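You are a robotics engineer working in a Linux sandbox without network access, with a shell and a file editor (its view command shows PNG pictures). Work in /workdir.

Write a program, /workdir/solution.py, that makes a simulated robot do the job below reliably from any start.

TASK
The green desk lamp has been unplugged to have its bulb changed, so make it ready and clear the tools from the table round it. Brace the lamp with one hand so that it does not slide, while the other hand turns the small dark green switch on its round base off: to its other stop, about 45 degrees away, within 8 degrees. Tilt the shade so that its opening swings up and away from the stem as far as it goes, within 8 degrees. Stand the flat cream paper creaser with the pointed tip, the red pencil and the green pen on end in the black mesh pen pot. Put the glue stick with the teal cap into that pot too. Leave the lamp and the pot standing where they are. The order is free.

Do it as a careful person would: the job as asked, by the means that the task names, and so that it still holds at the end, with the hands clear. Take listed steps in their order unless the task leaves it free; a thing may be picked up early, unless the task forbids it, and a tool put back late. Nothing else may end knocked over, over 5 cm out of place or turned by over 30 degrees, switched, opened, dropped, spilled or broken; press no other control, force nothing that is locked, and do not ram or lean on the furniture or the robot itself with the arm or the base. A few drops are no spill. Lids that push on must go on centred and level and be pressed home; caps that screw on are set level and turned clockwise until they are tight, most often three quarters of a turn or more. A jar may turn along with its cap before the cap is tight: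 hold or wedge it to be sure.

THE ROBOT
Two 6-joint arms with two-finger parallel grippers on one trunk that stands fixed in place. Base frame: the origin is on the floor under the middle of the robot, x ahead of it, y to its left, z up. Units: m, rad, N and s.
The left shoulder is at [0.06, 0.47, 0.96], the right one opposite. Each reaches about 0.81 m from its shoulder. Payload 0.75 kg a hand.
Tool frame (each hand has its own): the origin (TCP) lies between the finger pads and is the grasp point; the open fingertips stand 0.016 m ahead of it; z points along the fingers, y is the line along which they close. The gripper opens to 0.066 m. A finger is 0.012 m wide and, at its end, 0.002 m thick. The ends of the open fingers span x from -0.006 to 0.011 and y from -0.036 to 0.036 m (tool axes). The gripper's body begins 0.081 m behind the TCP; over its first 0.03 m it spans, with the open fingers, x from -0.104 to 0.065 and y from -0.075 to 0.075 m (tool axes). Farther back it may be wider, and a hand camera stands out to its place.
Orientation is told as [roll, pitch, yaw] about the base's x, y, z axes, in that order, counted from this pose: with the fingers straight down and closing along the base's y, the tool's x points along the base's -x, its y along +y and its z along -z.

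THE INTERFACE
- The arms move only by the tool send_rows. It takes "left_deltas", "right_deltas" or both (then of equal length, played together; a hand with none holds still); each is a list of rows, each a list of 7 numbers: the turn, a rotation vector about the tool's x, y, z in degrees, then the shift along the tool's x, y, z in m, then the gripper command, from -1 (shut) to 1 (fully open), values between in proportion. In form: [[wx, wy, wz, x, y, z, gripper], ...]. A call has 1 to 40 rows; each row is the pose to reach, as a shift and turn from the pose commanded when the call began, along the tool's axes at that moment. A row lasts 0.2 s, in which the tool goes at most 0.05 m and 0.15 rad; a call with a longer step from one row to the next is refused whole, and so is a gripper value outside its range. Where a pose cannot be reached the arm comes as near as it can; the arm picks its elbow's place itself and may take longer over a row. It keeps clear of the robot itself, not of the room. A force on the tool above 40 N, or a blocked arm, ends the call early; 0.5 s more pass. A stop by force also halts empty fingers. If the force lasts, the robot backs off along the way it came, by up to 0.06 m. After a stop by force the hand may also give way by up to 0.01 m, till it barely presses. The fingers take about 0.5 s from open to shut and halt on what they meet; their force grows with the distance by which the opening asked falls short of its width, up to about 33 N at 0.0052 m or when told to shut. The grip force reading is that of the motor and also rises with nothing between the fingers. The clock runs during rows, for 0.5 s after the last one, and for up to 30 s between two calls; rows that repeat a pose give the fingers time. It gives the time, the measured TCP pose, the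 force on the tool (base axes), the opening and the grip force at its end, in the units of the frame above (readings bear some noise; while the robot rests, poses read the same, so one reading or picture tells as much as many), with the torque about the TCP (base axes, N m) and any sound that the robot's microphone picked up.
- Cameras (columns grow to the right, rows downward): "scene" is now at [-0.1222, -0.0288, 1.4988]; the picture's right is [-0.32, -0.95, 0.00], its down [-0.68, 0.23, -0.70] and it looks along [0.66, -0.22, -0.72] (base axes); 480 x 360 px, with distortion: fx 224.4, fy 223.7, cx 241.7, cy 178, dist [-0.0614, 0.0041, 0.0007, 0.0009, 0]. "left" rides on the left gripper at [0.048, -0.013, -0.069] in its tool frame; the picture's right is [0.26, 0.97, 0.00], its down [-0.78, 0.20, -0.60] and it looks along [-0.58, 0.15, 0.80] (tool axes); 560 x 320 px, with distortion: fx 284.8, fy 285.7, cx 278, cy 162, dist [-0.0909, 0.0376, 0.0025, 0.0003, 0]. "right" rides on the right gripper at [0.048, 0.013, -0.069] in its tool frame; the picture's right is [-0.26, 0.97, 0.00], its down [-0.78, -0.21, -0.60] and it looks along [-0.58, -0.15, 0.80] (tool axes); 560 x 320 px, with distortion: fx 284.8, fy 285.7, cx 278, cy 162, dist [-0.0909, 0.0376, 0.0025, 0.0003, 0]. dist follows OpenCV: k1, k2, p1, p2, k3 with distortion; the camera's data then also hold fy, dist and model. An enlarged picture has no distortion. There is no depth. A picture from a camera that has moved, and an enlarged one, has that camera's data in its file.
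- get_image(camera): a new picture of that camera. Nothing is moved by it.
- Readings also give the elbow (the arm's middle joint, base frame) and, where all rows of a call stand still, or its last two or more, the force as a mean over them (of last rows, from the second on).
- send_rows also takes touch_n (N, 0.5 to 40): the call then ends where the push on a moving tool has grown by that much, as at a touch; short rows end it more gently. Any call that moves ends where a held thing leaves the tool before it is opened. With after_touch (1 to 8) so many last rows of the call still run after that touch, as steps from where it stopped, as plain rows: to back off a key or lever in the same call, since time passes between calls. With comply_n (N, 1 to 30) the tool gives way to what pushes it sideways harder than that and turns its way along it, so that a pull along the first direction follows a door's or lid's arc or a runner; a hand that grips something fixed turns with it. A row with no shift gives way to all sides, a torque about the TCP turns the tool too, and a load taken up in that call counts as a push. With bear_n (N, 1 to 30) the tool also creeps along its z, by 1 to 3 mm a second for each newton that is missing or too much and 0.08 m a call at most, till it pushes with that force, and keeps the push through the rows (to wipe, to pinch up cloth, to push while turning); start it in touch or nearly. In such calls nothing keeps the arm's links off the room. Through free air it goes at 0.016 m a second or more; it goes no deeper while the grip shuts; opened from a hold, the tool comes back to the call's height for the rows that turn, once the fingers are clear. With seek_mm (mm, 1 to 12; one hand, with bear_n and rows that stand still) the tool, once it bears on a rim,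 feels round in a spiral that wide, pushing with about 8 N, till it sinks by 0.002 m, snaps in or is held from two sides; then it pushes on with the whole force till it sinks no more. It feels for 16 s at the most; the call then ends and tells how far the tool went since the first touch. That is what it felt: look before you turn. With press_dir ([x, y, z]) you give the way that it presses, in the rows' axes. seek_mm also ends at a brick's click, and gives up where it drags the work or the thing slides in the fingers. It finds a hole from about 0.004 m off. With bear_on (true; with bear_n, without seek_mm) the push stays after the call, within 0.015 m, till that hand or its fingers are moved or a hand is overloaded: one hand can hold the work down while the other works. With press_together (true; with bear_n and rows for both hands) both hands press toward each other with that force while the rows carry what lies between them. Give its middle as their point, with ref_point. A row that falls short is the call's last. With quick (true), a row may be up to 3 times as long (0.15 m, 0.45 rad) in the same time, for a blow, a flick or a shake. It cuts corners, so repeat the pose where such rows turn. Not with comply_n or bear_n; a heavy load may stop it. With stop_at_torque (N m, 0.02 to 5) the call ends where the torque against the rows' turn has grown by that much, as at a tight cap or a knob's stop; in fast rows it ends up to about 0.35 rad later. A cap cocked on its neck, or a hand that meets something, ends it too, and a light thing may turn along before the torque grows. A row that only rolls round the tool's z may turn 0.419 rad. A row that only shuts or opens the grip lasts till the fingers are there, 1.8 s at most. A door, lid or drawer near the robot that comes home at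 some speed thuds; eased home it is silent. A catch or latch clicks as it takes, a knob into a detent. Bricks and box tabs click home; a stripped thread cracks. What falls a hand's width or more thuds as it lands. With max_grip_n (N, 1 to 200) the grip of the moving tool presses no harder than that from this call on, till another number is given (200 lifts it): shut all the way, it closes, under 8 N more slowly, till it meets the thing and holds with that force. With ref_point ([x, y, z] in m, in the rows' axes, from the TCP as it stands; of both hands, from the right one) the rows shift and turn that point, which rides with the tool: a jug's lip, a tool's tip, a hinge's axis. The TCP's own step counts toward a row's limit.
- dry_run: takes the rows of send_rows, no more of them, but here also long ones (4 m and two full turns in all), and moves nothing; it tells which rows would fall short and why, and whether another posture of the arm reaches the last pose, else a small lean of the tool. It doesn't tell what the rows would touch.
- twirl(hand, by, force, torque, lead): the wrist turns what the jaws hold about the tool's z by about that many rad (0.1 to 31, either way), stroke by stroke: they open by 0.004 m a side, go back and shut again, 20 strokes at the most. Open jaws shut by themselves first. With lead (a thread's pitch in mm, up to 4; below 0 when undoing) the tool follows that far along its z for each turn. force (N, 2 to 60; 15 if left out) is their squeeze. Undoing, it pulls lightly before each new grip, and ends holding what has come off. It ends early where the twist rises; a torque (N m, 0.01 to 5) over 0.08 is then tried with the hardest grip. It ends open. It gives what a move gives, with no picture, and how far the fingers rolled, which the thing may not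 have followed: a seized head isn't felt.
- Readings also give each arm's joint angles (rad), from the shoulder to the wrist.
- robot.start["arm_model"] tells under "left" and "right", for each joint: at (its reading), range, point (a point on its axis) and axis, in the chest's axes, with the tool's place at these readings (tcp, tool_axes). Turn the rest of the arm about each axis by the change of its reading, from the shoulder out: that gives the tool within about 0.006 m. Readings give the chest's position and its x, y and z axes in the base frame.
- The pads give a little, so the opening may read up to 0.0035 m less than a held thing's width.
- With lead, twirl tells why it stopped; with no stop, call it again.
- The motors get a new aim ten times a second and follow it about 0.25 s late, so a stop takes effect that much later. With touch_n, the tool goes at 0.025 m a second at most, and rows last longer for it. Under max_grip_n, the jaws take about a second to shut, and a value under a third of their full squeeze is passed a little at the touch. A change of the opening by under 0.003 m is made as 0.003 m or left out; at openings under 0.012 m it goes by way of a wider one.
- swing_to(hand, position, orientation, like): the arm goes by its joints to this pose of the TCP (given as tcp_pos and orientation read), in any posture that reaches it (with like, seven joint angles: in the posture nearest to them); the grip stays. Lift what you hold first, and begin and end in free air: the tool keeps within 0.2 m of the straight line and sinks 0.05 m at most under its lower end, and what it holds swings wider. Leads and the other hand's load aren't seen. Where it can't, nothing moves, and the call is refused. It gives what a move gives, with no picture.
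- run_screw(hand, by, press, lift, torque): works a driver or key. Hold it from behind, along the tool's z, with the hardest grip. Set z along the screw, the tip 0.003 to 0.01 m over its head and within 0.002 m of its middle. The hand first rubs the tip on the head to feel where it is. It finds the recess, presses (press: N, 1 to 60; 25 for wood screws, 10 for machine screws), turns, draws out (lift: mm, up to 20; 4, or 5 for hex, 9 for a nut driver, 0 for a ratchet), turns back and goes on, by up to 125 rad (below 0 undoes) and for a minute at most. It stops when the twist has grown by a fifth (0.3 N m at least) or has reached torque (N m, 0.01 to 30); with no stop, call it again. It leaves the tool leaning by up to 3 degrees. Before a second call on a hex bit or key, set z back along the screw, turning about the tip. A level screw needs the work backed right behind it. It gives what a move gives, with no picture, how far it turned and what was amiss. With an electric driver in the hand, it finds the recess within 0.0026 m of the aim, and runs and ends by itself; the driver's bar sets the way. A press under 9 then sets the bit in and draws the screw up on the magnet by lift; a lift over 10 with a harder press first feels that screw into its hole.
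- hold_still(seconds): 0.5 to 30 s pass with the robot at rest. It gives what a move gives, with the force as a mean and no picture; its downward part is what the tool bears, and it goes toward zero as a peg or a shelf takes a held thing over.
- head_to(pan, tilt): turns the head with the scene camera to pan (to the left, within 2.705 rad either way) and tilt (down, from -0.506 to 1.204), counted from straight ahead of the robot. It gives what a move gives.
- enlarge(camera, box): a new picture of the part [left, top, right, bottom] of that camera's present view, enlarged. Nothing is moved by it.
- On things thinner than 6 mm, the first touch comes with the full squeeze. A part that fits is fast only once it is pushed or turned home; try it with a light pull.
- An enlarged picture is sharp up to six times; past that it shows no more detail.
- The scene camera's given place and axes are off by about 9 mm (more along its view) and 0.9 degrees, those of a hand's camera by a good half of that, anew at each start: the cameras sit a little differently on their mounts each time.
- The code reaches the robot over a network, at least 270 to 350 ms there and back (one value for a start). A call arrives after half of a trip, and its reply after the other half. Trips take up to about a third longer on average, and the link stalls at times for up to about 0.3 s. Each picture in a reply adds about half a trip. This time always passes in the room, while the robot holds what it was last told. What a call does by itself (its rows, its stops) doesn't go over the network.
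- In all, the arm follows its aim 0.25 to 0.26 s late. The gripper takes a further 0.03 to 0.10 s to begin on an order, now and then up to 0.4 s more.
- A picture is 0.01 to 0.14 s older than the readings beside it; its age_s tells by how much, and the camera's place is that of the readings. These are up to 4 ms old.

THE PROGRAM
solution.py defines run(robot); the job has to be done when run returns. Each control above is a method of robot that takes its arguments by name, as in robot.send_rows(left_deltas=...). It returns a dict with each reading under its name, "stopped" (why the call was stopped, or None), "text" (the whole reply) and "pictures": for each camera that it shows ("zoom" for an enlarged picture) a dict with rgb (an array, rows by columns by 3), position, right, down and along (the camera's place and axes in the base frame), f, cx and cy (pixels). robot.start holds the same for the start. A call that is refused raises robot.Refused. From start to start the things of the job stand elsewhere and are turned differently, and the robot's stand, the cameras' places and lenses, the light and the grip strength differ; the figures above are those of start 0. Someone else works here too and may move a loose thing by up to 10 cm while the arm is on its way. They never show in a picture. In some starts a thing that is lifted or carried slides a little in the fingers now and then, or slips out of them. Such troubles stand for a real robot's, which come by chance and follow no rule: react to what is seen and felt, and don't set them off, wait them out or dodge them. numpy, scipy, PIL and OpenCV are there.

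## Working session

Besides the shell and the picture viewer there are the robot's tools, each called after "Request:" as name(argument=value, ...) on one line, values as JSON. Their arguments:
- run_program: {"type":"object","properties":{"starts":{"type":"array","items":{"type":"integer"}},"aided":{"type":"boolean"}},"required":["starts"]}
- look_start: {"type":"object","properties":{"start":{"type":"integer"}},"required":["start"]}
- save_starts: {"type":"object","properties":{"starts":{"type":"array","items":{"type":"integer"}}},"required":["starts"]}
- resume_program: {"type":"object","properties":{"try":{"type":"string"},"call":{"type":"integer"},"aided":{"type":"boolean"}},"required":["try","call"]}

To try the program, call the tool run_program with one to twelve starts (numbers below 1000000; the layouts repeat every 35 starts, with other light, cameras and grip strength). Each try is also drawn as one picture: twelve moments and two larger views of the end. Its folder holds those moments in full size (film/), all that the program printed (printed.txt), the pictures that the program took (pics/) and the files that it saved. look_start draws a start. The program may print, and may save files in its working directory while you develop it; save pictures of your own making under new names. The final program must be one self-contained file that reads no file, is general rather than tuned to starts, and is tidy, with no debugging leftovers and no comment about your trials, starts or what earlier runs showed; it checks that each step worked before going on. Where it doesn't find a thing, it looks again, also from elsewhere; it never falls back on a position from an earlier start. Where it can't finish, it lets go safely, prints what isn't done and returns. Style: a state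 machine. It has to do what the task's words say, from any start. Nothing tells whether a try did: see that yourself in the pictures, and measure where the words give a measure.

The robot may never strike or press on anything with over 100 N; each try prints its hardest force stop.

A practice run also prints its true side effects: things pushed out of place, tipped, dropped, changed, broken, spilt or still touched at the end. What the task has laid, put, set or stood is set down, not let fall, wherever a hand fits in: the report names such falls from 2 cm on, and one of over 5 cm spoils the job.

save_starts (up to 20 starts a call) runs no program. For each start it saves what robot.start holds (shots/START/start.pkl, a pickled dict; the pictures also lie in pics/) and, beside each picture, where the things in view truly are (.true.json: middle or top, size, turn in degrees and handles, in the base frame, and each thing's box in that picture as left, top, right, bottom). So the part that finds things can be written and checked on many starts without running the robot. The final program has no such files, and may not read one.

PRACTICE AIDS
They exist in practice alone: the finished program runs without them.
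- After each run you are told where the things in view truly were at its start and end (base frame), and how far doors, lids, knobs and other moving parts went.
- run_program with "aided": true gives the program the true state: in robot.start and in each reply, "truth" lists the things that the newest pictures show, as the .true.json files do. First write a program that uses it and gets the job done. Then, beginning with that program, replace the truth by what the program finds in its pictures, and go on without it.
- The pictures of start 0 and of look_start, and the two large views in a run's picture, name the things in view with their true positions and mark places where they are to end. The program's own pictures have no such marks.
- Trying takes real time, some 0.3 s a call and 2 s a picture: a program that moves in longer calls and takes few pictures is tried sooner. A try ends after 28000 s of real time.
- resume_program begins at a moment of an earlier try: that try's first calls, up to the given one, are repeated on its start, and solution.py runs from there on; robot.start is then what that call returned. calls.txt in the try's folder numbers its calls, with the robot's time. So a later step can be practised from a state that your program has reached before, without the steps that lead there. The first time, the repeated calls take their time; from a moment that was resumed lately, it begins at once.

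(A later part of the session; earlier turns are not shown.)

```bash
cd /workdir && cat src/10_geometry.py src/40_planning.py
```

```text
"""Make the desk lamp ready and put the tools round it into the pen pot.

The parts, in order: geometry and kinematics; pictures and the calibration of arms and cameras
against the table's grain; outlines of the things and their search in the pictures; keeping clear;
moving; planning the steps; and the state machine (Job) that does the steps and checks each of them.
"""

from functools import cached_property, partial
from types import SimpleNamespace

import cv2
import numpy as np
from scipy.ndimage import binary_propagation, distance_transform_edt, label, map_coordinates
from scipy.spatial.transform import Rotation

TABLE = 0.75
UP = np.array([0.0, 0.0, 1.0])
FINGERS_DOWN = np.diag([-1.0, 1.0, -1.0])
SIDES = {"left": 1, "right": -1}
MAX_OPENING, EMPTY = 0.066, 0.002
# In tool axes: the middle of the fingers' ends, their two corners, and where the pads hold a thing.
FINGERTIP = np.array([0.0035, 0.0, 0.016])
FINGERTIP_CORNERS = FINGERTIP + np.outer([-0.005, 0.005], [1, 0, 0])
PADS = np.array([0.0035, 0.0, 0.011])


class Trouble(Exception):
    """A step did not work; the state machine decides how to go on."""


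# ---------------------------------------------------------------- geometry

def unit(v):
    v = np.asarray(v, float)
    return v / np.linalg.norm(v, axis=-1, keepdims=True)


def length(v):
    return np.linalg.norm(v, axis=-1)


def turn(rotvec):
    rotvec = np.array(rotvec, float)
    return Rotation.from_rotvec(rotvec.reshape(-1, 3)).as_matrix().reshape(rotvec.shape + (3,))


def turn_vector(matrix):
    return Rotation.from_matrix(matrix).as_rotvec()


def about_y(angle):
    return turn(np.multiply.outer(angle, [0.0, 1.0, 0.0]))


def about_z(angle):
    return turn(np.multiply.outer(angle, UP))


def heading(angle):
    """Level unit vector(s) at this bearing."""
    return np.stack([np.cos(angle), np.sin(angle), np.zeros_like(angle)], -1)


def bearing(v):
    return np.arctan2(v[..., 1], v[..., 0])


def leaning(towards, tilt, roll):
    """Tool axes with the fingers tilted from straight down towards a bearing, then rolled."""
    return about_z(towards) @ about_y(-np.asarray(tilt)) @ FINGERS_DOWN @ about_z(roll)


def relative(origin, axes, point, point_axes):
    """A pose as seen from a frame."""
    return np.einsum("...i,...ij->...j", point - origin, axes), np.swapaxes(axes, -1, -2) @ point_axes


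def combinations(*ranges):
    return [grid.ravel() for grid in np.meshgrid(*ranges, indexing="ij")]


def at_height(point, z):
    return np.array([point[0], point[1], z])


def ring(centre, radius, count=48):
    return centre + radius * heading(np.linspace(0, 2 * np.pi, count, endpoint=False))


# ---------------------------------------------------------------- kinematics

UPPER_ARM, FOREARM, HAND, ARM_BEND = 0.3059, 0.300, 0.1998, 0.196
# With the elbow any straighter, the joints' friction reads as a large force on the tool.
WRIST_REACH = 0.588
# The wrist's pitch is kept positive, so that no path crosses its singularity.
JOINT_LOW = np.array([-1.2, -1.2, 0.12, -2.92, 0.2, -2.85])
JOINT_HIGH = np.array([1.9, 1.185, 2.9, 2.92, 2.12, 2.85])
HOME = np.array([0.0, -0.335, 1.585, 0.0, 1.9, 0.0])


def shoulder(side):
    return np.array([0.06, 0.47 * side, 0.96])


def forward(side, q):
    """TCP, tool axes, elbow and forearm axes for joint angles (one set or many)."""
    q = np.asarray(q, float)
    base = about_z(-side * q[..., 0])
    elbow = shoulder(side) + UPPER_ARM * (base @ about_y(q[..., 1] + ARM_BEND))[..., 2]
    forearm = base @ about_y(q[..., 1] + q[..., 2]) @ about_z(-side * q[..., 3])
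    axes = forearm @ about_y(q[..., 4]) @ about_z(-side * q[..., 5])
    return elbow + FOREARM * forearm[..., 2] + HAND * axes[..., 2], axes, elbow, forearm


def inverse(side, tcp, axes):
    """Joint angles for tool poses, and how far (rad) they stay within their limits."""
    wrist = tcp - HAND * axes[..., 2] - shoulder(side)
    span = np.clip(length(wrist), 0.05, UPPER_ARM + FOREARM - 1e-6)
    slope = np.arctan2(length(wrist[..., :2]), wrist[..., 2])
    upper = slope - np.arccos((UPPER_ARM ** 2 + span ** 2 - FOREARM ** 2) / (2 * UPPER_ARM * span))
    lower = slope + np.arccos((FOREARM ** 2 + span ** 2 - UPPER_ARM ** 2) / (2 * FOREARM * span))
    rest = np.swapaxes(about_z(bearing(wrist)) @ about_y(lower), -1, -2) @ axes
    q = np.stack([-side * bearing(wrist), upper - ARM_BEND, lower - upper + ARM_BEND,
                  -side * np.arctan2(rest[..., 1, 2], rest[..., 0, 2]),
                  np.arccos(np.clip(rest[..., 2, 2], -1, 1)),
                  -side * np.arctan2(rest[..., 2, 1], -rest[..., 2, 0])], -1)
    room = np.minimum(q - JOINT_LOW, JOINT_HIGH - q).min(-1)
    return q, np.minimum(room, 5 * (WRIST_REACH - length(wrist)))


def joint_loads(side, q):
    """Rough torque of the arm's weight on joints 2 to 5."""
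    tcp, axes, elbow, forearm = forward(side, q)
    wrist = tcp - HAND * axes[:, 2]
    pitch = heading(np.pi / 2 - side * q[0])
    weights = [(6.5, tcp - 0.1 * axes[:, 2]), (7.5, 0.4 * elbow + 0.6 * wrist), (8.0, (shoulder(side) + elbow) / 2)]
    joints = [(shoulder(side), pitch, 3), (elbow, pitch, 2), (wrist, -side * forearm[:, 2], 1),
              (wrist, forearm[:, 1], 1)]
    return np.array([sum(np.cross(axis, at - point)[2] * -weight for weight, at in weights[:count])
                     for point, axis, count in joints])


# ---------------------------------------------------------------- keeping clear

# No way may have less than the least gap. One that runs into a doubt counts as having a gap between the two.
LEAST_GAP, DOUBT_GAP = 0.002, 0.003
PLATFORM_FRONT, PLATFORM_TOP = 0.17, 0.835


def finger_balls(opening):
    """Balls (x, y, z, radius in tool axes) that fill the two fingers."""
    rows = ((14, 2, (0.5, 6.5)), (7, 3, (-2, 8)), (-1, 4.5, (-4, 9.5)), (-11, 6.5, (-6, 11)),
            (-23, 9, (-9, 12)), (-36, 11, (-13, 15)), (-51, 12, (-19, 0, 19)), (-68, 12, (-11, 11)))
    one = np.array([(x, r, z, r) for z, r, xs in rows for x in xs]) / 1000 + [0, opening / 2, 0, 0]
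    return np.r_[one, one * [1, -1, 1, 1]]


def finger_solids(opening):
    """Corners of two wedges that cover the fingers with a little to spare."""
    sections = np.array([(18, -4, 10, 4), (-20, -20, 18, 21), (-58, -35, 33, 28)]) / 1000
    sections = np.concatenate([np.linspace(a, b, 6) for a, b in zip(sections, sections[1:])])
    wedge = np.array([(x, opening / 2 + y, z) for z, back, front, thick in sections for x in (back, front)
                      for y in (-0.0025, thick)])
    return np.array([wedge, wedge * [1, -1, 1]])


def body_balls(side):
    """Balls that cover the rail, the two camera housings and the wrist with a little to spare."""
    rail = [(x, y, -88, 15) for x in (-12, 12) for y in np.linspace(-62, 62, 7)]
    housing = [(x, y, z, 19) for x, z in ((-77, -124), (-102, -113)) for y in (-12, 12)] + [(-48, 0, -130, 16)]
    camera = [(53, -13 * side, -82, 16), (33, -13 * side, -86, 9)]
    wrist = [(-6, 0, -120, 34), (0, 0, -160, 36), (0, 0, -200, 38)]
    return (np.array(rail + housing + camera + wrist) + [0, 0, 0, 3]) / 1000


def hand_balls(side, opening):
    return np.r_[finger_balls(opening), body_balls(side)]


def arm_balls(side, q, carried):
    """Centres and radii of the balls of a whole arm; carried are those that ride on the tool."""
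    tcp, axes, elbow, forearm = forward(side, q)
    hand = tcp[:, None] + carried[:, :3] @ np.swapaxes(axes, 1, 2)
    lower = elbow[:, None] + np.linspace(0, 0.26, 7)[:, None] * forearm[:, None, :, 2]
    upper = elbow[:, None] + np.array([0.2, 0.4, 0.6])[:, None] * (shoulder(side) - elbow)[:, None]
    radii = np.r_[carried[:, 3], [0.05, 0.043, 0.041, 0.045, 0.055, 0.055, 0.047], [0.065] * 3]
    return np.concatenate([hand, lower, upper], 1), radii


def corner_distance(a, b):
    """Signed distance from a square corner, given the distances from its two faces."""
    return np.hypot(np.maximum(a, 0), np.maximum(b, 0)) + np.minimum(np.maximum(a, b), 0)


def cone_distance(start, end, start_radius, end_radius, points):
    """Signed distance of points from a solid cone with flat ends."""
    size = length(end - start)
    offset = points - start
    along = offset @ ((end - start) / size)
    radial = np.sqrt(np.maximum(np.einsum("...i,...i", offset, offset) - along ** 2, 0))
    flare = (end_radius - start_radius) / size
    side = (radial - start_radius - flare * np.clip(along, 0, size)) / np.hypot(1, flare)
    return corner_distance(side, np.maximum(-along, along - size))


def solids(cones):
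    """Distance functions of cones."""
    return [partial(cone_distance, *cone) for cone in cones]


def table_distance(points):
    return points[..., 2] - TABLE


def platform_distance(points):
    return corner_distance(points[..., 0] - PLATFORM_FRONT, points[..., 2] - PLATFORM_TOP)


def balls_distance(centres, radii, points):
    squares = (points ** 2).sum(-1)[..., None] - 2 * points @ centres.T + (centres ** 2).sum(-1)
    return (np.sqrt(np.maximum(squares, 0)) - radii).min(-1)


class Space:
    """The room that one arm has to move in.

    Obstacles, targets and doubts are distance functions. The working balls among the carried
    ones may touch the targets; doubts are kept clear of where that can be done.
    """

    def __init__(self, side, carried, obstacles, targets, doubts, working):
        self.side, self.carried, self.obstacles, self.targets, self.doubts = side, carried, obstacles, targets, doubts
        self.working = np.flatnonzero(working)

    def clearance(self, q):
        q = np.asarray(q)
        flat = q.reshape(-1, 6)
        gaps = [self.batch(flat[k:k + 400]) for k in range(0, len(flat), 400)]
        return np.concatenate(gaps or [np.zeros(0)]).reshape(q.shape[:-1])

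    def batch(self, q):
        centres, radii = arm_balls(self.side, q, self.carried)

        def nearest(distances):
            return np.min([distance(centres) for distance in distances] + [np.ones(centres.shape[:2])], 0) - radii

        target, doubt = nearest(self.targets), nearest(self.doubts)
        target[:, self.working] = 1.0
        hand = len(self.carried)
        own = length(centres[:, :hand] - shoulder(self.side) + 0.04 * UP) - radii[:hand] - 0.11
        doubt = np.maximum(doubt, DOUBT_GAP + 0.02 * doubt)
        return np.minimum(np.min([nearest(self.obstacles), target, doubt], (0, 2)), own.min(-1))

    def route(self, start, goal, risk=None, margin=0.025):
        """Waypoints from start to goal that keep the margin, or as much of it as the two ends allow."""
        ends = np.array([start, goal])
        at_ends = self.clearance(ends)

        def passable(a, b):
            q = np.linspace(a, b, 2 + int(travel(a, b) / 0.012))
            needed = np.min([gap - 0.003 + 0.1 * travel(q, end) for gap, end in zip(at_ends, ends)], 0)
            return np.all(self.clearance(q) > np.minimum(margin, needed))

        path = ends if passable(start, goal) else explore(start, goal, passable)
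        return improve(path, passable, risk) if risk and travel(start, goal) > 0.08 else path


def explore(start, goal, passable):
    """A passable path, found by growing a tree from each end till the two meet."""
    rng = np.random.default_rng(0)
    trees = [[(start,)], [(goal,)]]
    for attempt in range(1500):
        own, other = trees[attempt % 2], trees[1 - attempt % 2]
        aim = start + rng.uniform() * (goal - start) + rng.normal(size=6) * [0.3, 0.4, 0.4, 0.5, 0.5, 0.5]
        aim = np.clip(aim, JOINT_LOW, JOINT_HIGH)
        branch = min(own, key=lambda path: travel(path[-1], aim))
        aim = branch[-1] + (aim - branch[-1]) * min(1, rng.uniform(0.05, 0.3) / travel(branch[-1], aim))
        if not passable(branch[-1], aim):
            continue
        own.append(branch + (aim,))
        link = min(other, key=lambda path: travel(path[-1], aim))
        if passable(aim, link[-1]):
            path = list(own[-1] + link[::-1])[::1 - 2 * (attempt % 2)]
            short = [0]
            while short[-1] < len(path) - 1:
                short.append(next(k for k in range(len(path) - 1, short[-1], -1)
                                  if k == short[-1] + 1 or passable(path[short[-1]], path[k])))
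            return np.array([path[k] for k in short])
    raise Trouble("there is no clear way for the arm")


def improve(path, passable, risk):
    """Bend a passable path so that it gets shorter and keeps to postures of little risk."""
    def cost(a, b, c):
        return travel([a, b], [b, c]) @ (1 + risk(np.linspace([a, b], [b, c], 7)).mean(0))

    rng = np.random.default_rng(0)
    path = np.insert(path, np.arange(1, len(path)), (path[1:] + path[:-1]) / 2, 0)
    for k in rng.integers(1, len(path) - 1, 250 * (len(path) - 2)):
        before, old, after = path[k - 1:k + 2]
        new = old + rng.uniform(0, 0.4) * ((before + after) / 2 - old) + rng.uniform(0, 0.15) * rng.normal(size=6)
        new = np.clip(new, JOINT_LOW, JOINT_HIGH)
        better = cost(before, new, after) < cost(before, old, after) - 0.002
        if better and passable(before, new) and passable(new, after):
            path[k] = new
    return path


def travel(a, b):
    """About how far the hand's parts go between two postures."""
    return length((np.asarray(a) - b) * [0.55, 0.55, 0.42, 0.18, 0.22, 0.12])


def solve_line(side, tcps, axes):
    """Joint angles along rows of poses (..., n), and the least room that they leave to the limits."""
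    q, room = inverse(side, tcps, np.broadcast_to(axes, tcps.shape + (3,)))
    smooth = np.abs(np.diff(q, axis=-2)).max((-1, -2), initial=0) < 1.0
    return q, np.where(smooth, room.min(-1), -1.0)


def merit(room, gap):
    """How good a way is, from the room to the joints' limits and the gap to the surroundings."""
    good = (room > 0.02) & (gap > LEAST_GAP)
    ease = np.sqrt(ramp(room, 0, 0.3)) + 2 * np.sqrt(ramp(gap, LEAST_GAP, 0.02))
    return np.where(good, ease - 4 * np.sqrt(ramp(gap, DOUBT_GAP, LEAST_GAP)), -np.inf)


def judge(side, tcps, axes, spaces, bonus=0.0, most=1500):
    """Joint angles and merit of many ways, each a few poses (ways, poses, 3) with a space for each pose."""
    q, room = solve_line(side, tcps, axes)
    hope = merit(room, 1.0) + bonus
    alive = np.argsort(-hope)[:min(most, np.isfinite(hope).sum())]
    gap = np.zeros(len(q))
    gap[alive] = 1.0
    for k, space in reversed(list(enumerate(spaces))):
        gap[alive] = np.minimum(gap[alive], space.clearance(q[alive, k]))
        alive = alive[gap[alive] > LEAST_GAP]
    return q, merit(room, gap) + bonus
```

```bash
cd /workdir && cat src/50_arm.py
```

```text
# ---------------------------------------------------------------- moving

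class Servo:
    """Learns how far from its command each joint comes to rest: its sag, less the friction in its way."""

    # For each joint, in mrad: the offset, the sag per N m of load, the friction, and the friction per N m.
    EXPECTED = [(0, 0, 2.5, 0), (-3.4, 2.9, 10.8, 1.2), (0, 0, 8.5, 0), (0, 20, 4, 0), (0, 5, 6, 0), (0, 0, 6, 0)]
    SPREAD = [(2, 0, 1, 0), (3, 0.5, 2, 0.3), (2, 0.7, 2, 0), (5, 15, 2, 0), (2, 6, 2, 0), (4, 0, 2, 0)]
    DRIFT = [(3, 0, 1, 0), (4, 0, 2, 0), (4, 0, 1.5, 0), (9, 0, 1.5, 0), (4, 0, 1.5, 0), (8, 0, 1.5, 0)]

    def __init__(self, side):
        self.side, self.terms = side, np.array(self.EXPECTED) / 1000
        self.doubt = self.variances(self.SPREAD)

    @staticmethod
    def variances(spreads):
        return np.eye(4) * (np.array(spreads)[:, None] / 1000) ** 2

    def factors(self, q, direction):
        load = np.r_[0, joint_loads(self.side, q), 0]
        return np.c_[np.ones(6), load, -direction, -direction * np.abs(load)]

    def offset(self, q, direction):
        return (self.factors(q, direction) * self.terms).sum(1)

    def learn(self, q, direction, offset, distance):
        """A Kalman step for the joints that have just moved."""
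        self.doubt += self.variances(self.DRIFT) * (0.02 + distance)
        factors = self.factors(q, direction) * np.abs(direction)[:, None]
        link = np.einsum("jab,jb->ja", self.doubt, factors)
        gain = link / ((link * factors).sum(1, keepdims=True) + 0.0012 ** 2)
        self.terms += gain * np.clip(offset - self.offset(q, direction), -0.015, 0.015)[:, None]
        self.doubt -= gain[:, :, None] * link[:, None]


class Arm:
    """One arm, moved in calibrated joint angles with its sag and friction allowed for."""

    def __init__(self, rig, name):
        self.rig, self.name, self.side = rig, name, SIDES[name]
        self.servo = Servo(self.side)
        self.command, self.grip = self.read_joints(), 1.0
        self.way_out, self.anchored = [], False

    def read_joints(self):
        return np.delete(np.array(self.rig.state[self.name + "_joint angles"], float), 2)

    def joints(self):
        q = self.read_joints()
        return q + self.rig.calibration.joint_errors(self.side, q)

    def pose(self):
        return forward(self.side, self.joints())[:2]

    def opening(self):
        return self.rig.state[self.name + "_opening"]

    def force(self):
        return self.rig.state[self.name + "_ft_force"]

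    def balls(self):
        centres, radii = arm_balls(self.side, self.joints()[None], hand_balls(self.side, self.opening()))
        return centres[0], radii

    def distance(self):
        """The distance function of this arm as it stands, with a margin."""
        centres, radii = self.balls()
        return partial(balls_distance, centres, radii + 0.012)

    def follow(self, waypoints, speed=0.2, free=True):
        """Go through waypoints, easing in and out, and let the joints relax there.

        Free means that the arm touches nothing, so that the servo can learn from the move.
        """
        waypoints = np.array(waypoints)
        marks = np.r_[0, np.cumsum(travel(waypoints[1:], waypoints[:-1]) + 1e-9)]
        count = int(np.ceil(1.5 * marks[-1] / (0.2 * speed)))
        ease = np.linspace(0, 1, count + 2)[1:]
        path = np.stack([np.interp(marks[-1] * ease ** 2 * (3 - 2 * ease), marks, q) for q in waypoints.T], -1)
        commands, turning_point, direction = [], waypoints[0], np.zeros(6)
        for q in path:
            moved = np.abs(q - turning_point) > 0.002
            direction = np.where(moved, np.sign(q - turning_point), direction)
            turning_point = np.where(moved, q, turning_point)
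            commands.append(self.command_for(q, direction))
        self.send(commands + [commands[-1], commands[-1], self.command_for(path[-1], 0.25 * direction)])
        if free and travel(path[-1], HOME) > 0.1:
            self.servo.learn(path[-1], direction, self.read_joints() - commands[-1], marks[-1])

    def command_for(self, q, direction):
        return q - self.rig.calibration.joint_errors(self.side, q) - self.servo.offset(q, direction)

    def send(self, commands):
        """Play joint commands as rows of tool poses."""
        fine = []
        for a, b in zip([self.command] + commands[:-1], commands):
            (p, q), (r, s) = forward(self.side, [a, b])[:2]
            steps = max(length(q - p) / 0.045, length(turn_vector(r.T @ s)) / 0.135, 1e-3)
            fine.extend(np.linspace(a, b, 1 + int(np.ceil(steps)))[1:])
        for k in range(0, len(fine), 40):
            origin, origin_axes = forward(self.side, self.command)[:2]
            tcps, axes = forward(self.side, fine[k:k + 40])[:2]
            rows = np.c_[np.degrees(turn_vector(origin_axes.T @ axes)), (tcps - origin) @ origin_axes,
                         np.full(len(tcps), self.grip)]
            reply = self.rig.call("send_rows", **{self.name + "_deltas": rows.tolist()})
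            self.command = fine[k:k + 40][-1]
            if reply["stopped"]:
                self.command, self.anchored = self.command_for(self.joints(), np.zeros(6)), False
                raise Trouble(f"the {self.name} arm was stopped: {reply['stopped']}")

    def anchor(self):
        """Command the home pose outright, so that the rows count from a known pose."""
        tcp, axes = forward(self.side, HOME)[:2]
        reply = self.rig.call("swing_to", hand=self.name, position=tcp.tolist(), like=np.insert(HOME, 2, 0).tolist(),
                              orientation=Rotation.from_matrix(axes @ FINGERS_DOWN).as_euler("xyz").tolist())
        self.anchored = not reply["stopped"]
        self.command = HOME if self.anchored else self.command_for(self.joints(), np.zeros(6))

    def settle(self, goal, tolerance=0.0015):
        """Nudge the arm until the tool rests at this posture."""
        for _ in range(3):
            if length(self.pose()[0] - forward(self.side, goal)[0]) < tolerance:
                break
            self.follow([self.joints(), goal])

    def line(self, tcp, axes=None, speed=0.08, settle=False, free=True):
        """Move the tool straight to a pose."""
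        start, start_axes = self.pose()
        axes = start_axes if axes is None else axes
        share = np.linspace(0, 1, 9)[:, None]
        q, room = solve_line(self.side, start + share * (tcp - start),
                             start_axes @ turn(share * turn_vector(start_axes.T @ axes)))
        if room < -0.06:
            raise Trouble(f"the {self.name} arm can't go that way")
        self.follow(q, speed, free)
        if settle:
            self.settle(q[-1])

    def press_along(self, postures, speed=0.03):
        """Go through postures against a resistance, adding to each aim what the arm lags by, within bounds."""
        aim, lag = self.joints(), 0
        for q in postures:
            self.follow([aim, q + lag], speed, free=False)
            aim = q + lag
            lag = (aim - self.joints()) * min(1, 0.022 / travel(aim, self.joints()))

    def holds(self):
        return self.grip == -1 and self.opening() > EMPTY

    def back_off(self):
        """Take the noted way out from among the things."""
        while self.way_out:
            self.line(self.pose()[0] + self.way_out.pop(0), free=False)

    def set_opening(self, opening):
        self.grip = float(np.clip(2 * opening / MAX_OPENING - 1, -1, 1))
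        self.send([self.command] * 4)


class Rig:
    """The robot with its latest readings, its cameras and their calibration."""

    def __init__(self, robot):
        self.robot, self.state = robot, robot.start
        self.calibration = Calibration()
        self.arms = {name: Arm(self, name) for name in SIDES}
        self.overview, self.table = None, None
        for name, side in SIDES.items():
            picture = robot.start["pictures"][name]
            axes = Rotation.from_euler("xyz", robot.start[name + "_orientation"]).as_matrix() @ FINGERS_DOWN
            self.calibration.mount[side] = (axes.T @ (picture["position"] - np.array(robot.start[name + "_tcp_pos"])),
                                            axes.T @ camera_axes(picture))

    def call(self, control, **arguments):
        try:
            reply = getattr(self.robot, control)(**arguments)
        except self.robot.Refused as refusal:
            raise Trouble(f"{control} was refused: {refusal}") from refusal
        if "clock" in reply:
            self.state = reply
        return reply

    def picture(self, camera):
        return self.call("get_image", camera=camera)["pictures"][camera]

    def arm_solids(self, arms):
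        corners = unit(np.array(combinations(*[[-1, 0, 1]] * 3)).T + 1e-9)
        return [centre + 1.05 * radius * corners for arm in arms for centre, radius in zip(*arm.balls())]

    def close_up(self, points, least=84):
        """An enlarged scene picture that holds these points."""
        view = self.calibration.scene_view(self.overview)
        pixels = view.project(np.reshape(points, (-1, 3)))
        width = min(max(least, *(np.ptp(pixels, axis=0) * [1, 4 / 3])), view.size[0])
        half = np.array([width / 2, width * 3 / 8])
        middle = np.clip((pixels.min(0) + pixels.max(0)) / 2, half, view.size - half)
        box = np.round(np.r_[middle - half, middle + half]).astype(int).tolist()
        picture = self.call("enlarge", camera="scene", box=box)["pictures"]["zoom"]
        return self.calibration.scene_view(picture).hide(self.arm_solids(self.arms.values()))

    def tiles(self, xs, ys):
        """Enlarged pictures of the table between these lines."""
        return [self.close_up([(x, y, TABLE) for x in depth for y in (width[0] - 0.015, width[1] + 0.015)])
                for depth in zip(xs, xs[1:]) for width in zip(ys, ys[1:])]

    def map_table(self):
        self.call("head_to", pan=0.0, tilt=0.85)
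        self.overview = self.picture("scene")
        self.table = TableMap(self.tiles([0.19, 0.44, 0.8], [-0.53, -0.26, 0.01, 0.28, 0.55]))

    def hand_look(self, arm):
        """A hand picture; where it shows enough of the table, it also refines the calibration."""
        picture, q = self.picture(arm.name), arm.read_joints()
        clear = View(picture, *self.calibration.camera_in_tool(arm.side)).hide(finger_solids(arm.opening())).clear
        self.calibration.register(arm.side, q, picture, clear, self.table, self.overview)
        others = [other for other in self.arms.values() if other is not arm]
        return View(picture, *self.calibration.hand_pose(arm.side, q), clear).hide(self.arm_solids(others))
```

```bash
cd /workdir && cat src/60_plans.py
```

```text
# ---------------------------------------------------------------- planning the steps

ATTITUDES = np.r_[leaning(0.0, 0.0, np.radians(np.arange(0, 360, 15))),
                  leaning(*np.radians(combinations(np.arange(0, 360, 15), np.arange(15, 106, 15),
                                                   np.arange(0, 360, 22.5))))]
YAWS = np.radians(np.arange(0, 360, 20))
# The shut fingers' ends, finely, for working out where they touch a thing.
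PUSHER = np.array([(3.5 - 0.08 * depth + way * (3 - 0.09 * depth), 0, 16 - depth, 1.6 + 0.38 * depth)
                   for depth in np.arange(1.5, 28, 2.5) for way in (-1, 1)]) / 1000
# Where along the part to push, how far the aim may be off, how far to go past the stop,
# and pairs of an offset along the hinge and how far the fingers reach past the aim.
PUSHES = {"switch": (0.029, 0.0035, np.radians(9), [(0, 0.002), (0, 0.011)]),
          "shade": (0.085, 0.007, np.radians(4), [(offset, 0.002) for offset in (-0.03, -0.015, 0, 0.015, 0.03)])}
# How far back the hand waits.
HOVER = 0.055
# By how much the fingers are wider than a thing when they come, when they come where room is short, and when they go.
COMING, SQUEEZING_IN, GOING = 0.021, 0.008, 0.014


class Plan(SimpleNamespace):
    """A way for one arm: at least the arm, joint angles q of its main poses, and its merit."""


def best_plans(arm, q, merits, count=1, **more):
    """The best few ways that differ from each other."""
    order, plans = np.argsort(-merits)[:np.isfinite(merits).sum()], []
    while len(order) and len(plans) < count:
        k = order[0]
        plans.append(Plan(arm=arm, q=q[k], merit=merits[k], **{name: values[k] for name, values in more.items()}))
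        order = order[travel(q[order, -1], q[k, -1]) > 0.06]
    return plans


def best_of(plans, failure):
    if not plans:
        raise Trouble(failure)
    return max(plans, key=lambda plan: plan.merit)


def hand_for(grip, centre, tool_axes):
    """The hand's pose that has a tool at this pose, raised if the fingertips would be in the table."""
    axes = tool_axes @ np.swapaxes(grip[1], -1, -2)
    tcp = centre - np.einsum("...ij,...j->...i", axes, grip[0])
    lowest = tcp[..., 2] + (axes[..., 2, :] @ FINGERTIP_CORNERS.T).min(-1)
    return tcp + np.multiply.outer(np.maximum(TABLE - lowest, 0), UP), axes


class Desk:
    """What is known of the things on the table, and the plans that follow from it."""

    def __init__(self, rig):
        self.rig, self.arms = rig, list(rig.arms.values())
        self.lamp, self.pot, self.tools = Lamp(), Pot(), the_tools()
        self.table, self.clutter = None, None
        # Points that are known to be on the table, and the cells of its map where a hand's camera has seen bare wood.
        self.footholds, self.bare = np.zeros((0, 3)), False

    def other(self, arm):
        return self.arms[1 - self.arms.index(arm)]

    def tool_cones(self, place, but=None):
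        return [cone for tool in self.tools if tool.place == place and tool is not but for cone in tool.cones()]

    def note_surroundings(self, hand_views):
        """Keep what the first pictures tell of the table and of the things that are no part of the job."""
        tools = self.tool_cones("table")
        known = self.lamp.cones() + self.pot.cones() + tools
        self.clutter = Clutter([self.table] + hand_views, known, self.lamp.frame()[0])
        self.footholds = np.array([end for cone in known for end in cone[:2] if end[2] < TABLE + 0.015])
        for image, seen in (view.resample(self.table.points) for view in hand_views):
            self.bare = self.bare | (seen & wooden(image, warmth=1.55))
        background = self.table.unmasked().hide([cone_corners(*cone) for cone in grown(tools, 0.008)])
        for tool in self.tools:
            tool.background = background if tool.place else None

    def space(self, arm, opening=None, tool=None, grip=None, lamp=None, targets=(), touching=False, alone=False):
        """The room for an arm. A tool is left out of it, and is carried if its pose in the grip is given.

        If touching, the fingertips and that tool may touch the table; they may always touch the targets.
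        If alone, the other arm will be out of the way. Till the clutter is known, all things get a wide berth.
        """
        hand = hand_balls(arm.side, arm.opening() if opening is None else opening)
        carried = hand if grip is None else np.r_[hand, tool.balls(*grip)]
        cones = (self.lamp.cones() if lamp is None else lamp) + self.tool_cones("table", tool)
        obstacles = solids(cones if self.clutter else grown(cones, 0.025)) + [self.pot.wall_distance, platform_distance]
        obstacles += [self.other(arm).distance()] * (not alone) + [table_distance] * (not touching)
        doubts = solids(self.tool_cones("pot", tool))
        doubts += [self.clutter.distance if self.clutter else lambda points: points[..., 2] - TABLE - Clutter.HEIGHT]
        working = np.r_[hand[:, 2] > -0.015, np.ones(len(carried) - len(hand), bool)]
        return Space(arm.side, carried, obstacles, solids(targets) + [table_distance] * touching, doubts, working)

    def plan_look(self, arm, target, distance, direction):
        """A posture from which the hand's camera sees a point, about along a direction."""
        position, lens_axes = self.rig.calibration.camera_in_tool(arm.side)
        rays = ATTITUDES @ lens_axes @ unit([0.0, -0.2, 1])
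        tcps = target - distance * rays - ATTITUDES @ position
        strain = travel(inverse(arm.side, tcps, ATTITUDES)[0], HOME)
        bonus = 5 * rays @ unit(direction) - strain
        q, merits = judge(arm.side, tcps[:, None], ATTITUDES[:, None], [self.space(arm, MAX_OPENING)], bonus, 400)
        return best_of(best_plans(arm, q, merits), "there is no place to look from")

    def hidden(self, arm, q, points):
        """The share of these points that the arm in each posture hides from the scene camera."""
        centres, radii = arm_balls(arm.side, q, body_balls(arm.side))
        offsets = centres - self.rig.table.position
        along = offsets @ unit(points - self.rig.table.position).T
        return (length(offsets)[..., None] ** 2 - along ** 2 < radii[:, None] ** 2).any(1).mean(1)

    # The lamp

    def brace_plans(self, arm, part):
        """Ways to take the stem between the fingers, out of the part's way: low for the switch, high for the shade."""
        origin, lamp_axes = self.lamp.frame()
        heights, towards, tilt, roll = combinations(np.arange(0.08, 0.24, 0.025), np.radians(np.arange(0, 360, 12)),
                                                    np.radians([50, 60, 70, 80, 90]), [0, np.pi])
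        stem = np.stack([np.interp(1000 * heights, Lamp.STEM[:, 2], column) for column in Lamp.STEM.T], -1) / 1000
        axes = leaning(towards, tilt, roll)
        tcps = origin + stem @ lamp_axes.T - axes @ [0.0035, 0, 0.002]
        tcps = np.stack([tcps - back * axes[..., 2] for back in (HOVER, HOVER / 2, 0)], 1)
        swept = [cone for angle in np.linspace(0, self.lamp.angles[part], 3, endpoint=False)
                 for cone in self.lamp.part_cones(part, angle)]
        space = self.space(arm, 0.045, lamp=self.lamp.cones() + swept)
        q, merits = judge(arm.side, tcps, axes[:, None], [space] * 3, {"switch": -6, "shade": 8}[part] * heights)
        return best_plans(arm, q, merits, 40, tcps=tcps, axes=axes)

    def touch_points(self, part, angle, axes, offsets, overlaps):
        """TCPs at which shut fingers, coming from behind, just touch a part at an angle; and the way they push."""
        pivot, part_axes = self.lamp.part_frame(part, angle)
        hinge = self.lamp.hinge(part)
        way = unit(np.cross(part_axes[:, 2], hinge))
        aims = pivot + PUSHES[part][0] * part_axes[:, 2] + offsets @ [hinge, np.cross(hinge, way)]
        tcps = aims - axes @ FINGERTIP + overlaps[:, None] * axes[..., 2] - 0.08 * way
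        tips, surfaces = PUSHER[:, :3] @ np.swapaxes(axes, 1, 2), solids(self.lamp.part_cones(part, angle))
        for _ in range(12):
            gap = np.min([surface(tcps[:, None] + tips) - PUSHER[:, 3] for surface in surfaces], (0, 2))
            tcps = tcps + gap[:, None] * way
        return tcps, way

    def push_path(self, part, axes, offsets, overlaps, count):
        """TCPs from a hover to just behind a part, and on with it to its stop."""
        angles = np.linspace(self.lamp.angles[part], -PUSHES[part][2], count)
        touches, ways = zip(*[self.touch_points(part, angle, axes, offsets, overlaps) for angle in angles])
        behind = touches[0] - 2 * PUSHES[part][1] * ways[0]
        return np.stack([behind - HOVER * axes[..., 2], behind, *touches], 1), angles

    def push_plans(self, arm, part):
        """Ways to push a part to its stop that meet it squarely and forgive a small error of aim."""
        reach, error, _, aims = PUSHES[part]
        pivot, part_axes = self.lamp.part_frame(part)
        attitudes = ATTITUDES[inverse(arm.side, pivot + reach * part_axes[:, 2], ATTITUDES)[1] > -0.15]
        attitude, aim = combinations(np.arange(len(attitudes)), np.arange(len(aims)))
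        axes, offsets, overlaps = attitudes[attitude], np.array(aims)[aim] * [1, 0], np.array(aims)[aim, 1]
        tcps, angles = self.push_path(part, axes, offsets, overlaps, 3)
        other_part = "shade" if part == "switch" else "switch"
        rest = self.lamp.base_cones() + self.lamp.stem_cones() + self.lamp.part_cones(other_part)
        spaces = [self.space(arm, 0.0, lamp=rest, targets=self.lamp.part_cones(part, angle))
                  for angle in np.r_[angles[[0, 0]], angles]]
        q, merits = judge(arm.side, tcps, axes[:, None], spaces, most=4000)
        alive = np.flatnonzero(np.isfinite(merits))
        slopes = []
        for k, angle in enumerate(angles):
            for miss in error * np.array([(1, 0), (-1, 0), (0, 1), (0, -1)]):
                moved, way = self.touch_points(part, angle, axes[alive], offsets[alive] + miss, overlaps[alive])
                slopes.append(np.abs((moved - tcps[alive, k + 2]) @ way) / error)
        merits[alive] -= np.where(np.max(slopes, 0) < 2, 1.5 * np.max(slopes, 0) + 2.5 * np.mean(slopes, 0), np.inf)
        return best_plans(arm, q, merits, 25, axes=axes, offsets=offsets, overlaps=overlaps)

    def plan_braced_push(self, part):
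        """A way for one arm to hold the lamp and one for the other to push the part."""
        pairs = []
        for arm in self.arms:
            holder = self.other(arm)
            pushes = self.push_plans(arm, part)
            for brace in self.brace_plans(holder, part) if pushes else []:
                centres, radii = arm_balls(holder.side, brace.q[-1:], hand_balls(holder.side, 0.012))
                for push in pushes:
                    balls = arm_balls(arm.side, push.q, hand_balls(arm.side, 0.0))
                    gap = (balls_distance(centres[0], radii, balls[0]) - balls[1]).min() - 0.012
                    if gap > LEAST_GAP:
                        pairs.append(Plan(brace=brace, push=push,
                                          merit=0.6 * brace.merit + push.merit + merit(1.0, gap)))
        return best_of(pairs, f"the hands can't get at the {part} together")

    # The tools

    def grips(self, tool):
        """Poses in the hand that a tool can be taken with as it stands or lies, and a bonus for each."""
        centre, axes = (part[0] for part in tool.resting(np.zeros((1, 3)), tool.upright()))
        if tool.upright():
            towards, tilt, roll = combinations(np.radians(np.arange(0, 360, 15)), np.radians([0, 15, 30]), [0, np.pi])
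            hand_axes = leaning(towards, tilt, roll)
            tcps = centre + (tool.length - tool.width) / 2 * UP - hand_axes @ [0.0035, 0, 0.008]
        else:
            hold, tilt, roll = combinations(tool.holds, np.radians([-45, -30, -15, 0, 15, 30, 45]), [0, np.pi])
            hand_axes = leaning(0 * tilt, tilt, roll)
            tcps = centre + np.outer(hold, [1, 0, 0]) - hand_axes @ PADS
            tcps[:, 2] = TABLE + max(0.0, tool.thickness / 2 - 0.007) - (hand_axes[:, 2] @ FINGERTIP_CORNERS.T).min(1)
        return relative(tcps, hand_axes, centre, axes), -0.5 * np.abs(tilt)

    def table_ways(self, arm, tool, grip, centre, tool_axes, bonus, slack=COMING):
        """Ways from a hover down to a tool on the table and up with it, for many grips or for many poses."""
        tcps, axes = hand_for(grip, centre, tool_axes)
        back = -HOVER * axes[..., 2]
        tcps = np.stack([tcps + back, tcps + back / 2, tcps, tcps + 0.03 * UP, tcps + 0.06 * UP], 1)
        spaces = [self.space(arm, tool.width + slack, tool, touching=True, alone=True)] * 3
        spaces += [self.space(arm, tool.width, tool, alone=True)] * 2
        return judge(arm.side, tcps, axes[:, None], spaces, bonus)

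    def plan_lift(self, arm, tool, grip):
        """Steps that take a gripped tool up, first sideways if the cord hangs over it or the table's edge is near."""
        tcp, axes = arm.pose()
        slides = np.r_[[np.zeros(3)], ring(0.005 * UP, 0.02, 8), ring(0.005 * UP, 0.04, 8)]
        tcps = tcp + slides[:, None] * np.c_[[0.6, 1, 1, 1, 1]] + np.outer([0, 0, 0.02, 0.04, 0.06], UP)
        space = self.space(arm, None, tool, grip, touching=True)
        q, merits = judge(arm.side, tcps, axes, [space] * 5, -18 * length(slides))
        best = np.argmax(merits - 0.3 * self.drop_risk(arm, grip, q[:, -1]))
        return [slides[best], 0.055 * UP] if best else [0.06 * UP]

    def insert_plans(self, arm, tool, grip, finely=False, drop=0.005, near=None):
        """The best way to lower a held tool into the pot, the end that is farther from the fingers first."""
        down = grip[1][:, 0] * np.sign((grip[0] - PADS) @ grip[1][:, 0])
        foot = grip[0] + tool.length / 2 * down
        rings = ((0.0, 1), (0.009, 6), (0.018, 12), (0.025, 12)) if finely else ((0.0, 1), (0.018, 6))
        places = np.concatenate([ring(0, radius, count) for radius, count in rings])
        leans = np.r_[[np.eye(3)], turn(ring(0, 0.16, 6))] if finely else np.eye(3)[None]
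        place, lean, spin = combinations(np.arange(len(places)), np.arange(len(leans)),
                                         np.radians(np.arange(0, 360, 15)))
        axes = leans[lean] @ about_z(spin) @ Rotation.align_vectors(-UP, down)[0].as_matrix()
        feet, upward = self.pot.centre + places[place] + (Pot.FLOOR + drop) * UP, leans[lean][..., 2]
        tcps = (feet - axes @ foot)[:, None] + np.array([Pot.HEIGHT + 0.022, 0.08, 0.04, 0])[:, None] * upward[:, None]
        tcps = np.concatenate([tcps, tcps[:, -1:], tcps[:, -1:] + 0.04 * unit(UP - axes[:, None, :, 2])], 1)
        hovers = inverse(arm.side, tcps[:, 0], axes)[0]
        watched = np.concatenate([ring(self.pot.centre + z * UP, 0.03, 4) for z in (0.02, 0.1, 0.15)])
        bonus = -2 * self.hidden(arm, hovers, watched)
        if tool.stands:
            bonus += 1.6 * ramp(length(places[place]), 0, 0.018) - 1.0 - 0.5 * (lean > 0)
        else:
            bonus += 2 * (upward * axes[..., 2])[:, :2].sum(1)
        if near is not None:
            bonus -= 6 * travel(hovers, near)
        spaces = [self.space(arm, tool.width, tool, grip, touching=True)] * 4
        spaces += [self.space(arm, tool.width + GOING, tool)] * 2
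        q, merits = judge(arm.side, tcps, axes[:, None], spaces, bonus, 1200)
        return best_plans(arm, q, merits - 30 * drop, tcps=tcps, axes=axes, feet=feet, upward=upward)

    def gentlest_insert(self, arm, tool, grip, **options):
        """Ways into the pot that set the tool on its floor, or else as near to it as the fingers can get."""
        for drop in (0.005, 0.017, 0.035)[:1 + 2 * tool.stands]:
            plans = self.insert_plans(arm, tool, grip, drop=drop, **options)
            if plans:
                break
        return plans

    def inward(self, points):
        """How far points are behind the table's front edge, which is only known to be before where things have lain."""
        ahead = points[..., None, :] - self.footholds
        return (ahead[..., 0] - 0.06 * np.abs(ahead[..., 1])).max(-1) + 0.015

    def drop_risk(self, arm, grip, q):
        """How bad it would be to lose a held tool in these postures: best is low and well behind the table's edge."""
        tcp, axes, _, _ = forward(arm.side, q)
        centre = tcp + axes @ grip[0]
        return 8 * ramp(self.inward(centre), 0.13, 0.0) ** 2 + 2 * ramp(centre[..., 2] - TABLE, 0.08, 0.3)

    def free_poses(self, tool):
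        """Poses for a tool on bare wood, with a bonus for plain view and for room to the edge and to other things."""
        trials = np.array(combinations(np.arange(0.24, 0.66, 0.025), np.arange(-0.4, 0.42, 0.025), YAWS)).T
        centres, axes = tool.resting(trials, tool.upright())
        points = centres[:, None] + np.linspace(-0.5, 0.5, 7)[:, None] * tool.length * axes[:, None, :, 0]
        cells = tuple(np.moveaxis(self.table.cell(points), -1, 0))
        own = self.table.unmasked().hide([cone_corners(*cone) for cone in grown(tool.cones(), 0.008)])
        in_view = self.table.wood | (own.clear == 0)
        bare = cv2.morphologyEx((in_view | self.bare).astype(np.uint8), cv2.MORPH_CLOSE, np.ones((7, 7), np.uint8))
        others = solids(self.lamp.cones() + self.pot.cones() + self.tool_cones("table", tool))
        room = [PIXEL * cv2.distanceTransform(bare, cv2.DIST_L2, 3)[cells], self.inward(points)]
        room += [distance(points) for distance in others]
        room = np.min(room, (0, 2)) - tool.width / 2
        bonus = 25 * (np.minimum(room, 0.05) - 0.05) - 2 * (1 - in_view[cells].mean(1))
        return centres[room > 0.012], axes[room > 0.012], bonus[room > 0.012]

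    def plan_put_down(self, arm, tool, grip, takers=()):
        """A way to lay a held tool down: nearby, or where one of the takers (arm, grip, merit) can go on with it."""
        centres, axes, bonus = self.free_poses(tool)
        if takers:
            onward = np.max([self.table_ways(taker, tool, its_grip, centres, axes, bonus)[1] + worth
                             for taker, its_grip, worth in takers], 0)
            bonus = onward.reshape(-1, len(YAWS)).max(1).repeat(len(YAWS)) if tool.upright() else onward
        else:
            bonus = bonus - 5 * length(centres - arm.pose()[0])
        q, merits = self.table_ways(arm, tool, grip, centres, axes, bonus)
        return best_plans(arm, q, merits, centre=centres, tool_axes=axes)

    def plan_grasp(self, tool):
        """A grasp from which the tool can go into the pot; its takers are those who do that if this arm can't."""
        (grip_centres, grip_axes), bonus = self.grips(tool)
        grips = list(zip(grip_centres, grip_axes))
        direct, grasps, takers = [], [], []
        for arm in self.arms:
            known = {}
            worth = np.full(len(grips), -np.inf)
            for k, grip in enumerate(grips if length(self.pot.centre - shoulder(arm.side)) < 0.85 else []):
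                key = tuple(np.round(np.r_[500 * grip[0], 20 * grip[1][:, 0]]).astype(int))
                if key not in known:
                    known[key] = max([plan.merit for plan in self.gentlest_insert(arm, tool, grip)], default=-np.inf)
                worth[k] = known[key]
            for slack, cost in ((COMING, 0), (SQUEEZING_IN, 2.5)):
                q, merits = self.table_ways(arm, tool, (grip_centres, grip_axes), tool.centre, tool.axes,
                                            bonus - cost, slack)
                more = {"grip": grips, "opening": [tool.width + slack] * len(grips), "takers": [()] * len(grips)}
                direct += best_plans(arm, q, merits + worth, **more)
                grasps += best_plans(arm, q, merits, 3, **more)
            best_by_tilt = [np.where(bonus == level, worth, -np.inf).argmax()
                            for level in np.unique(bonus[np.isfinite(worth)])]
            takers += [(arm, grips[k], worth[k] + bonus[k]) for k in best_by_tilt]
        if takers and max([plan.merit for plan in direct], default=0) < 3:
            for grasp in sorted(grasps, key=lambda plan: -plan.merit)[:6]:
                direct += [Plan(**dict(vars(grasp), takers=takers, merit=min(grasp.merit, 3) + put.merit - 7.5))
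                           for put in self.plan_put_down(grasp.arm, tool, grasp.grip, takers)]
        return best_of(direct, f"there is no way to get the {tool.name} into the pot")
```

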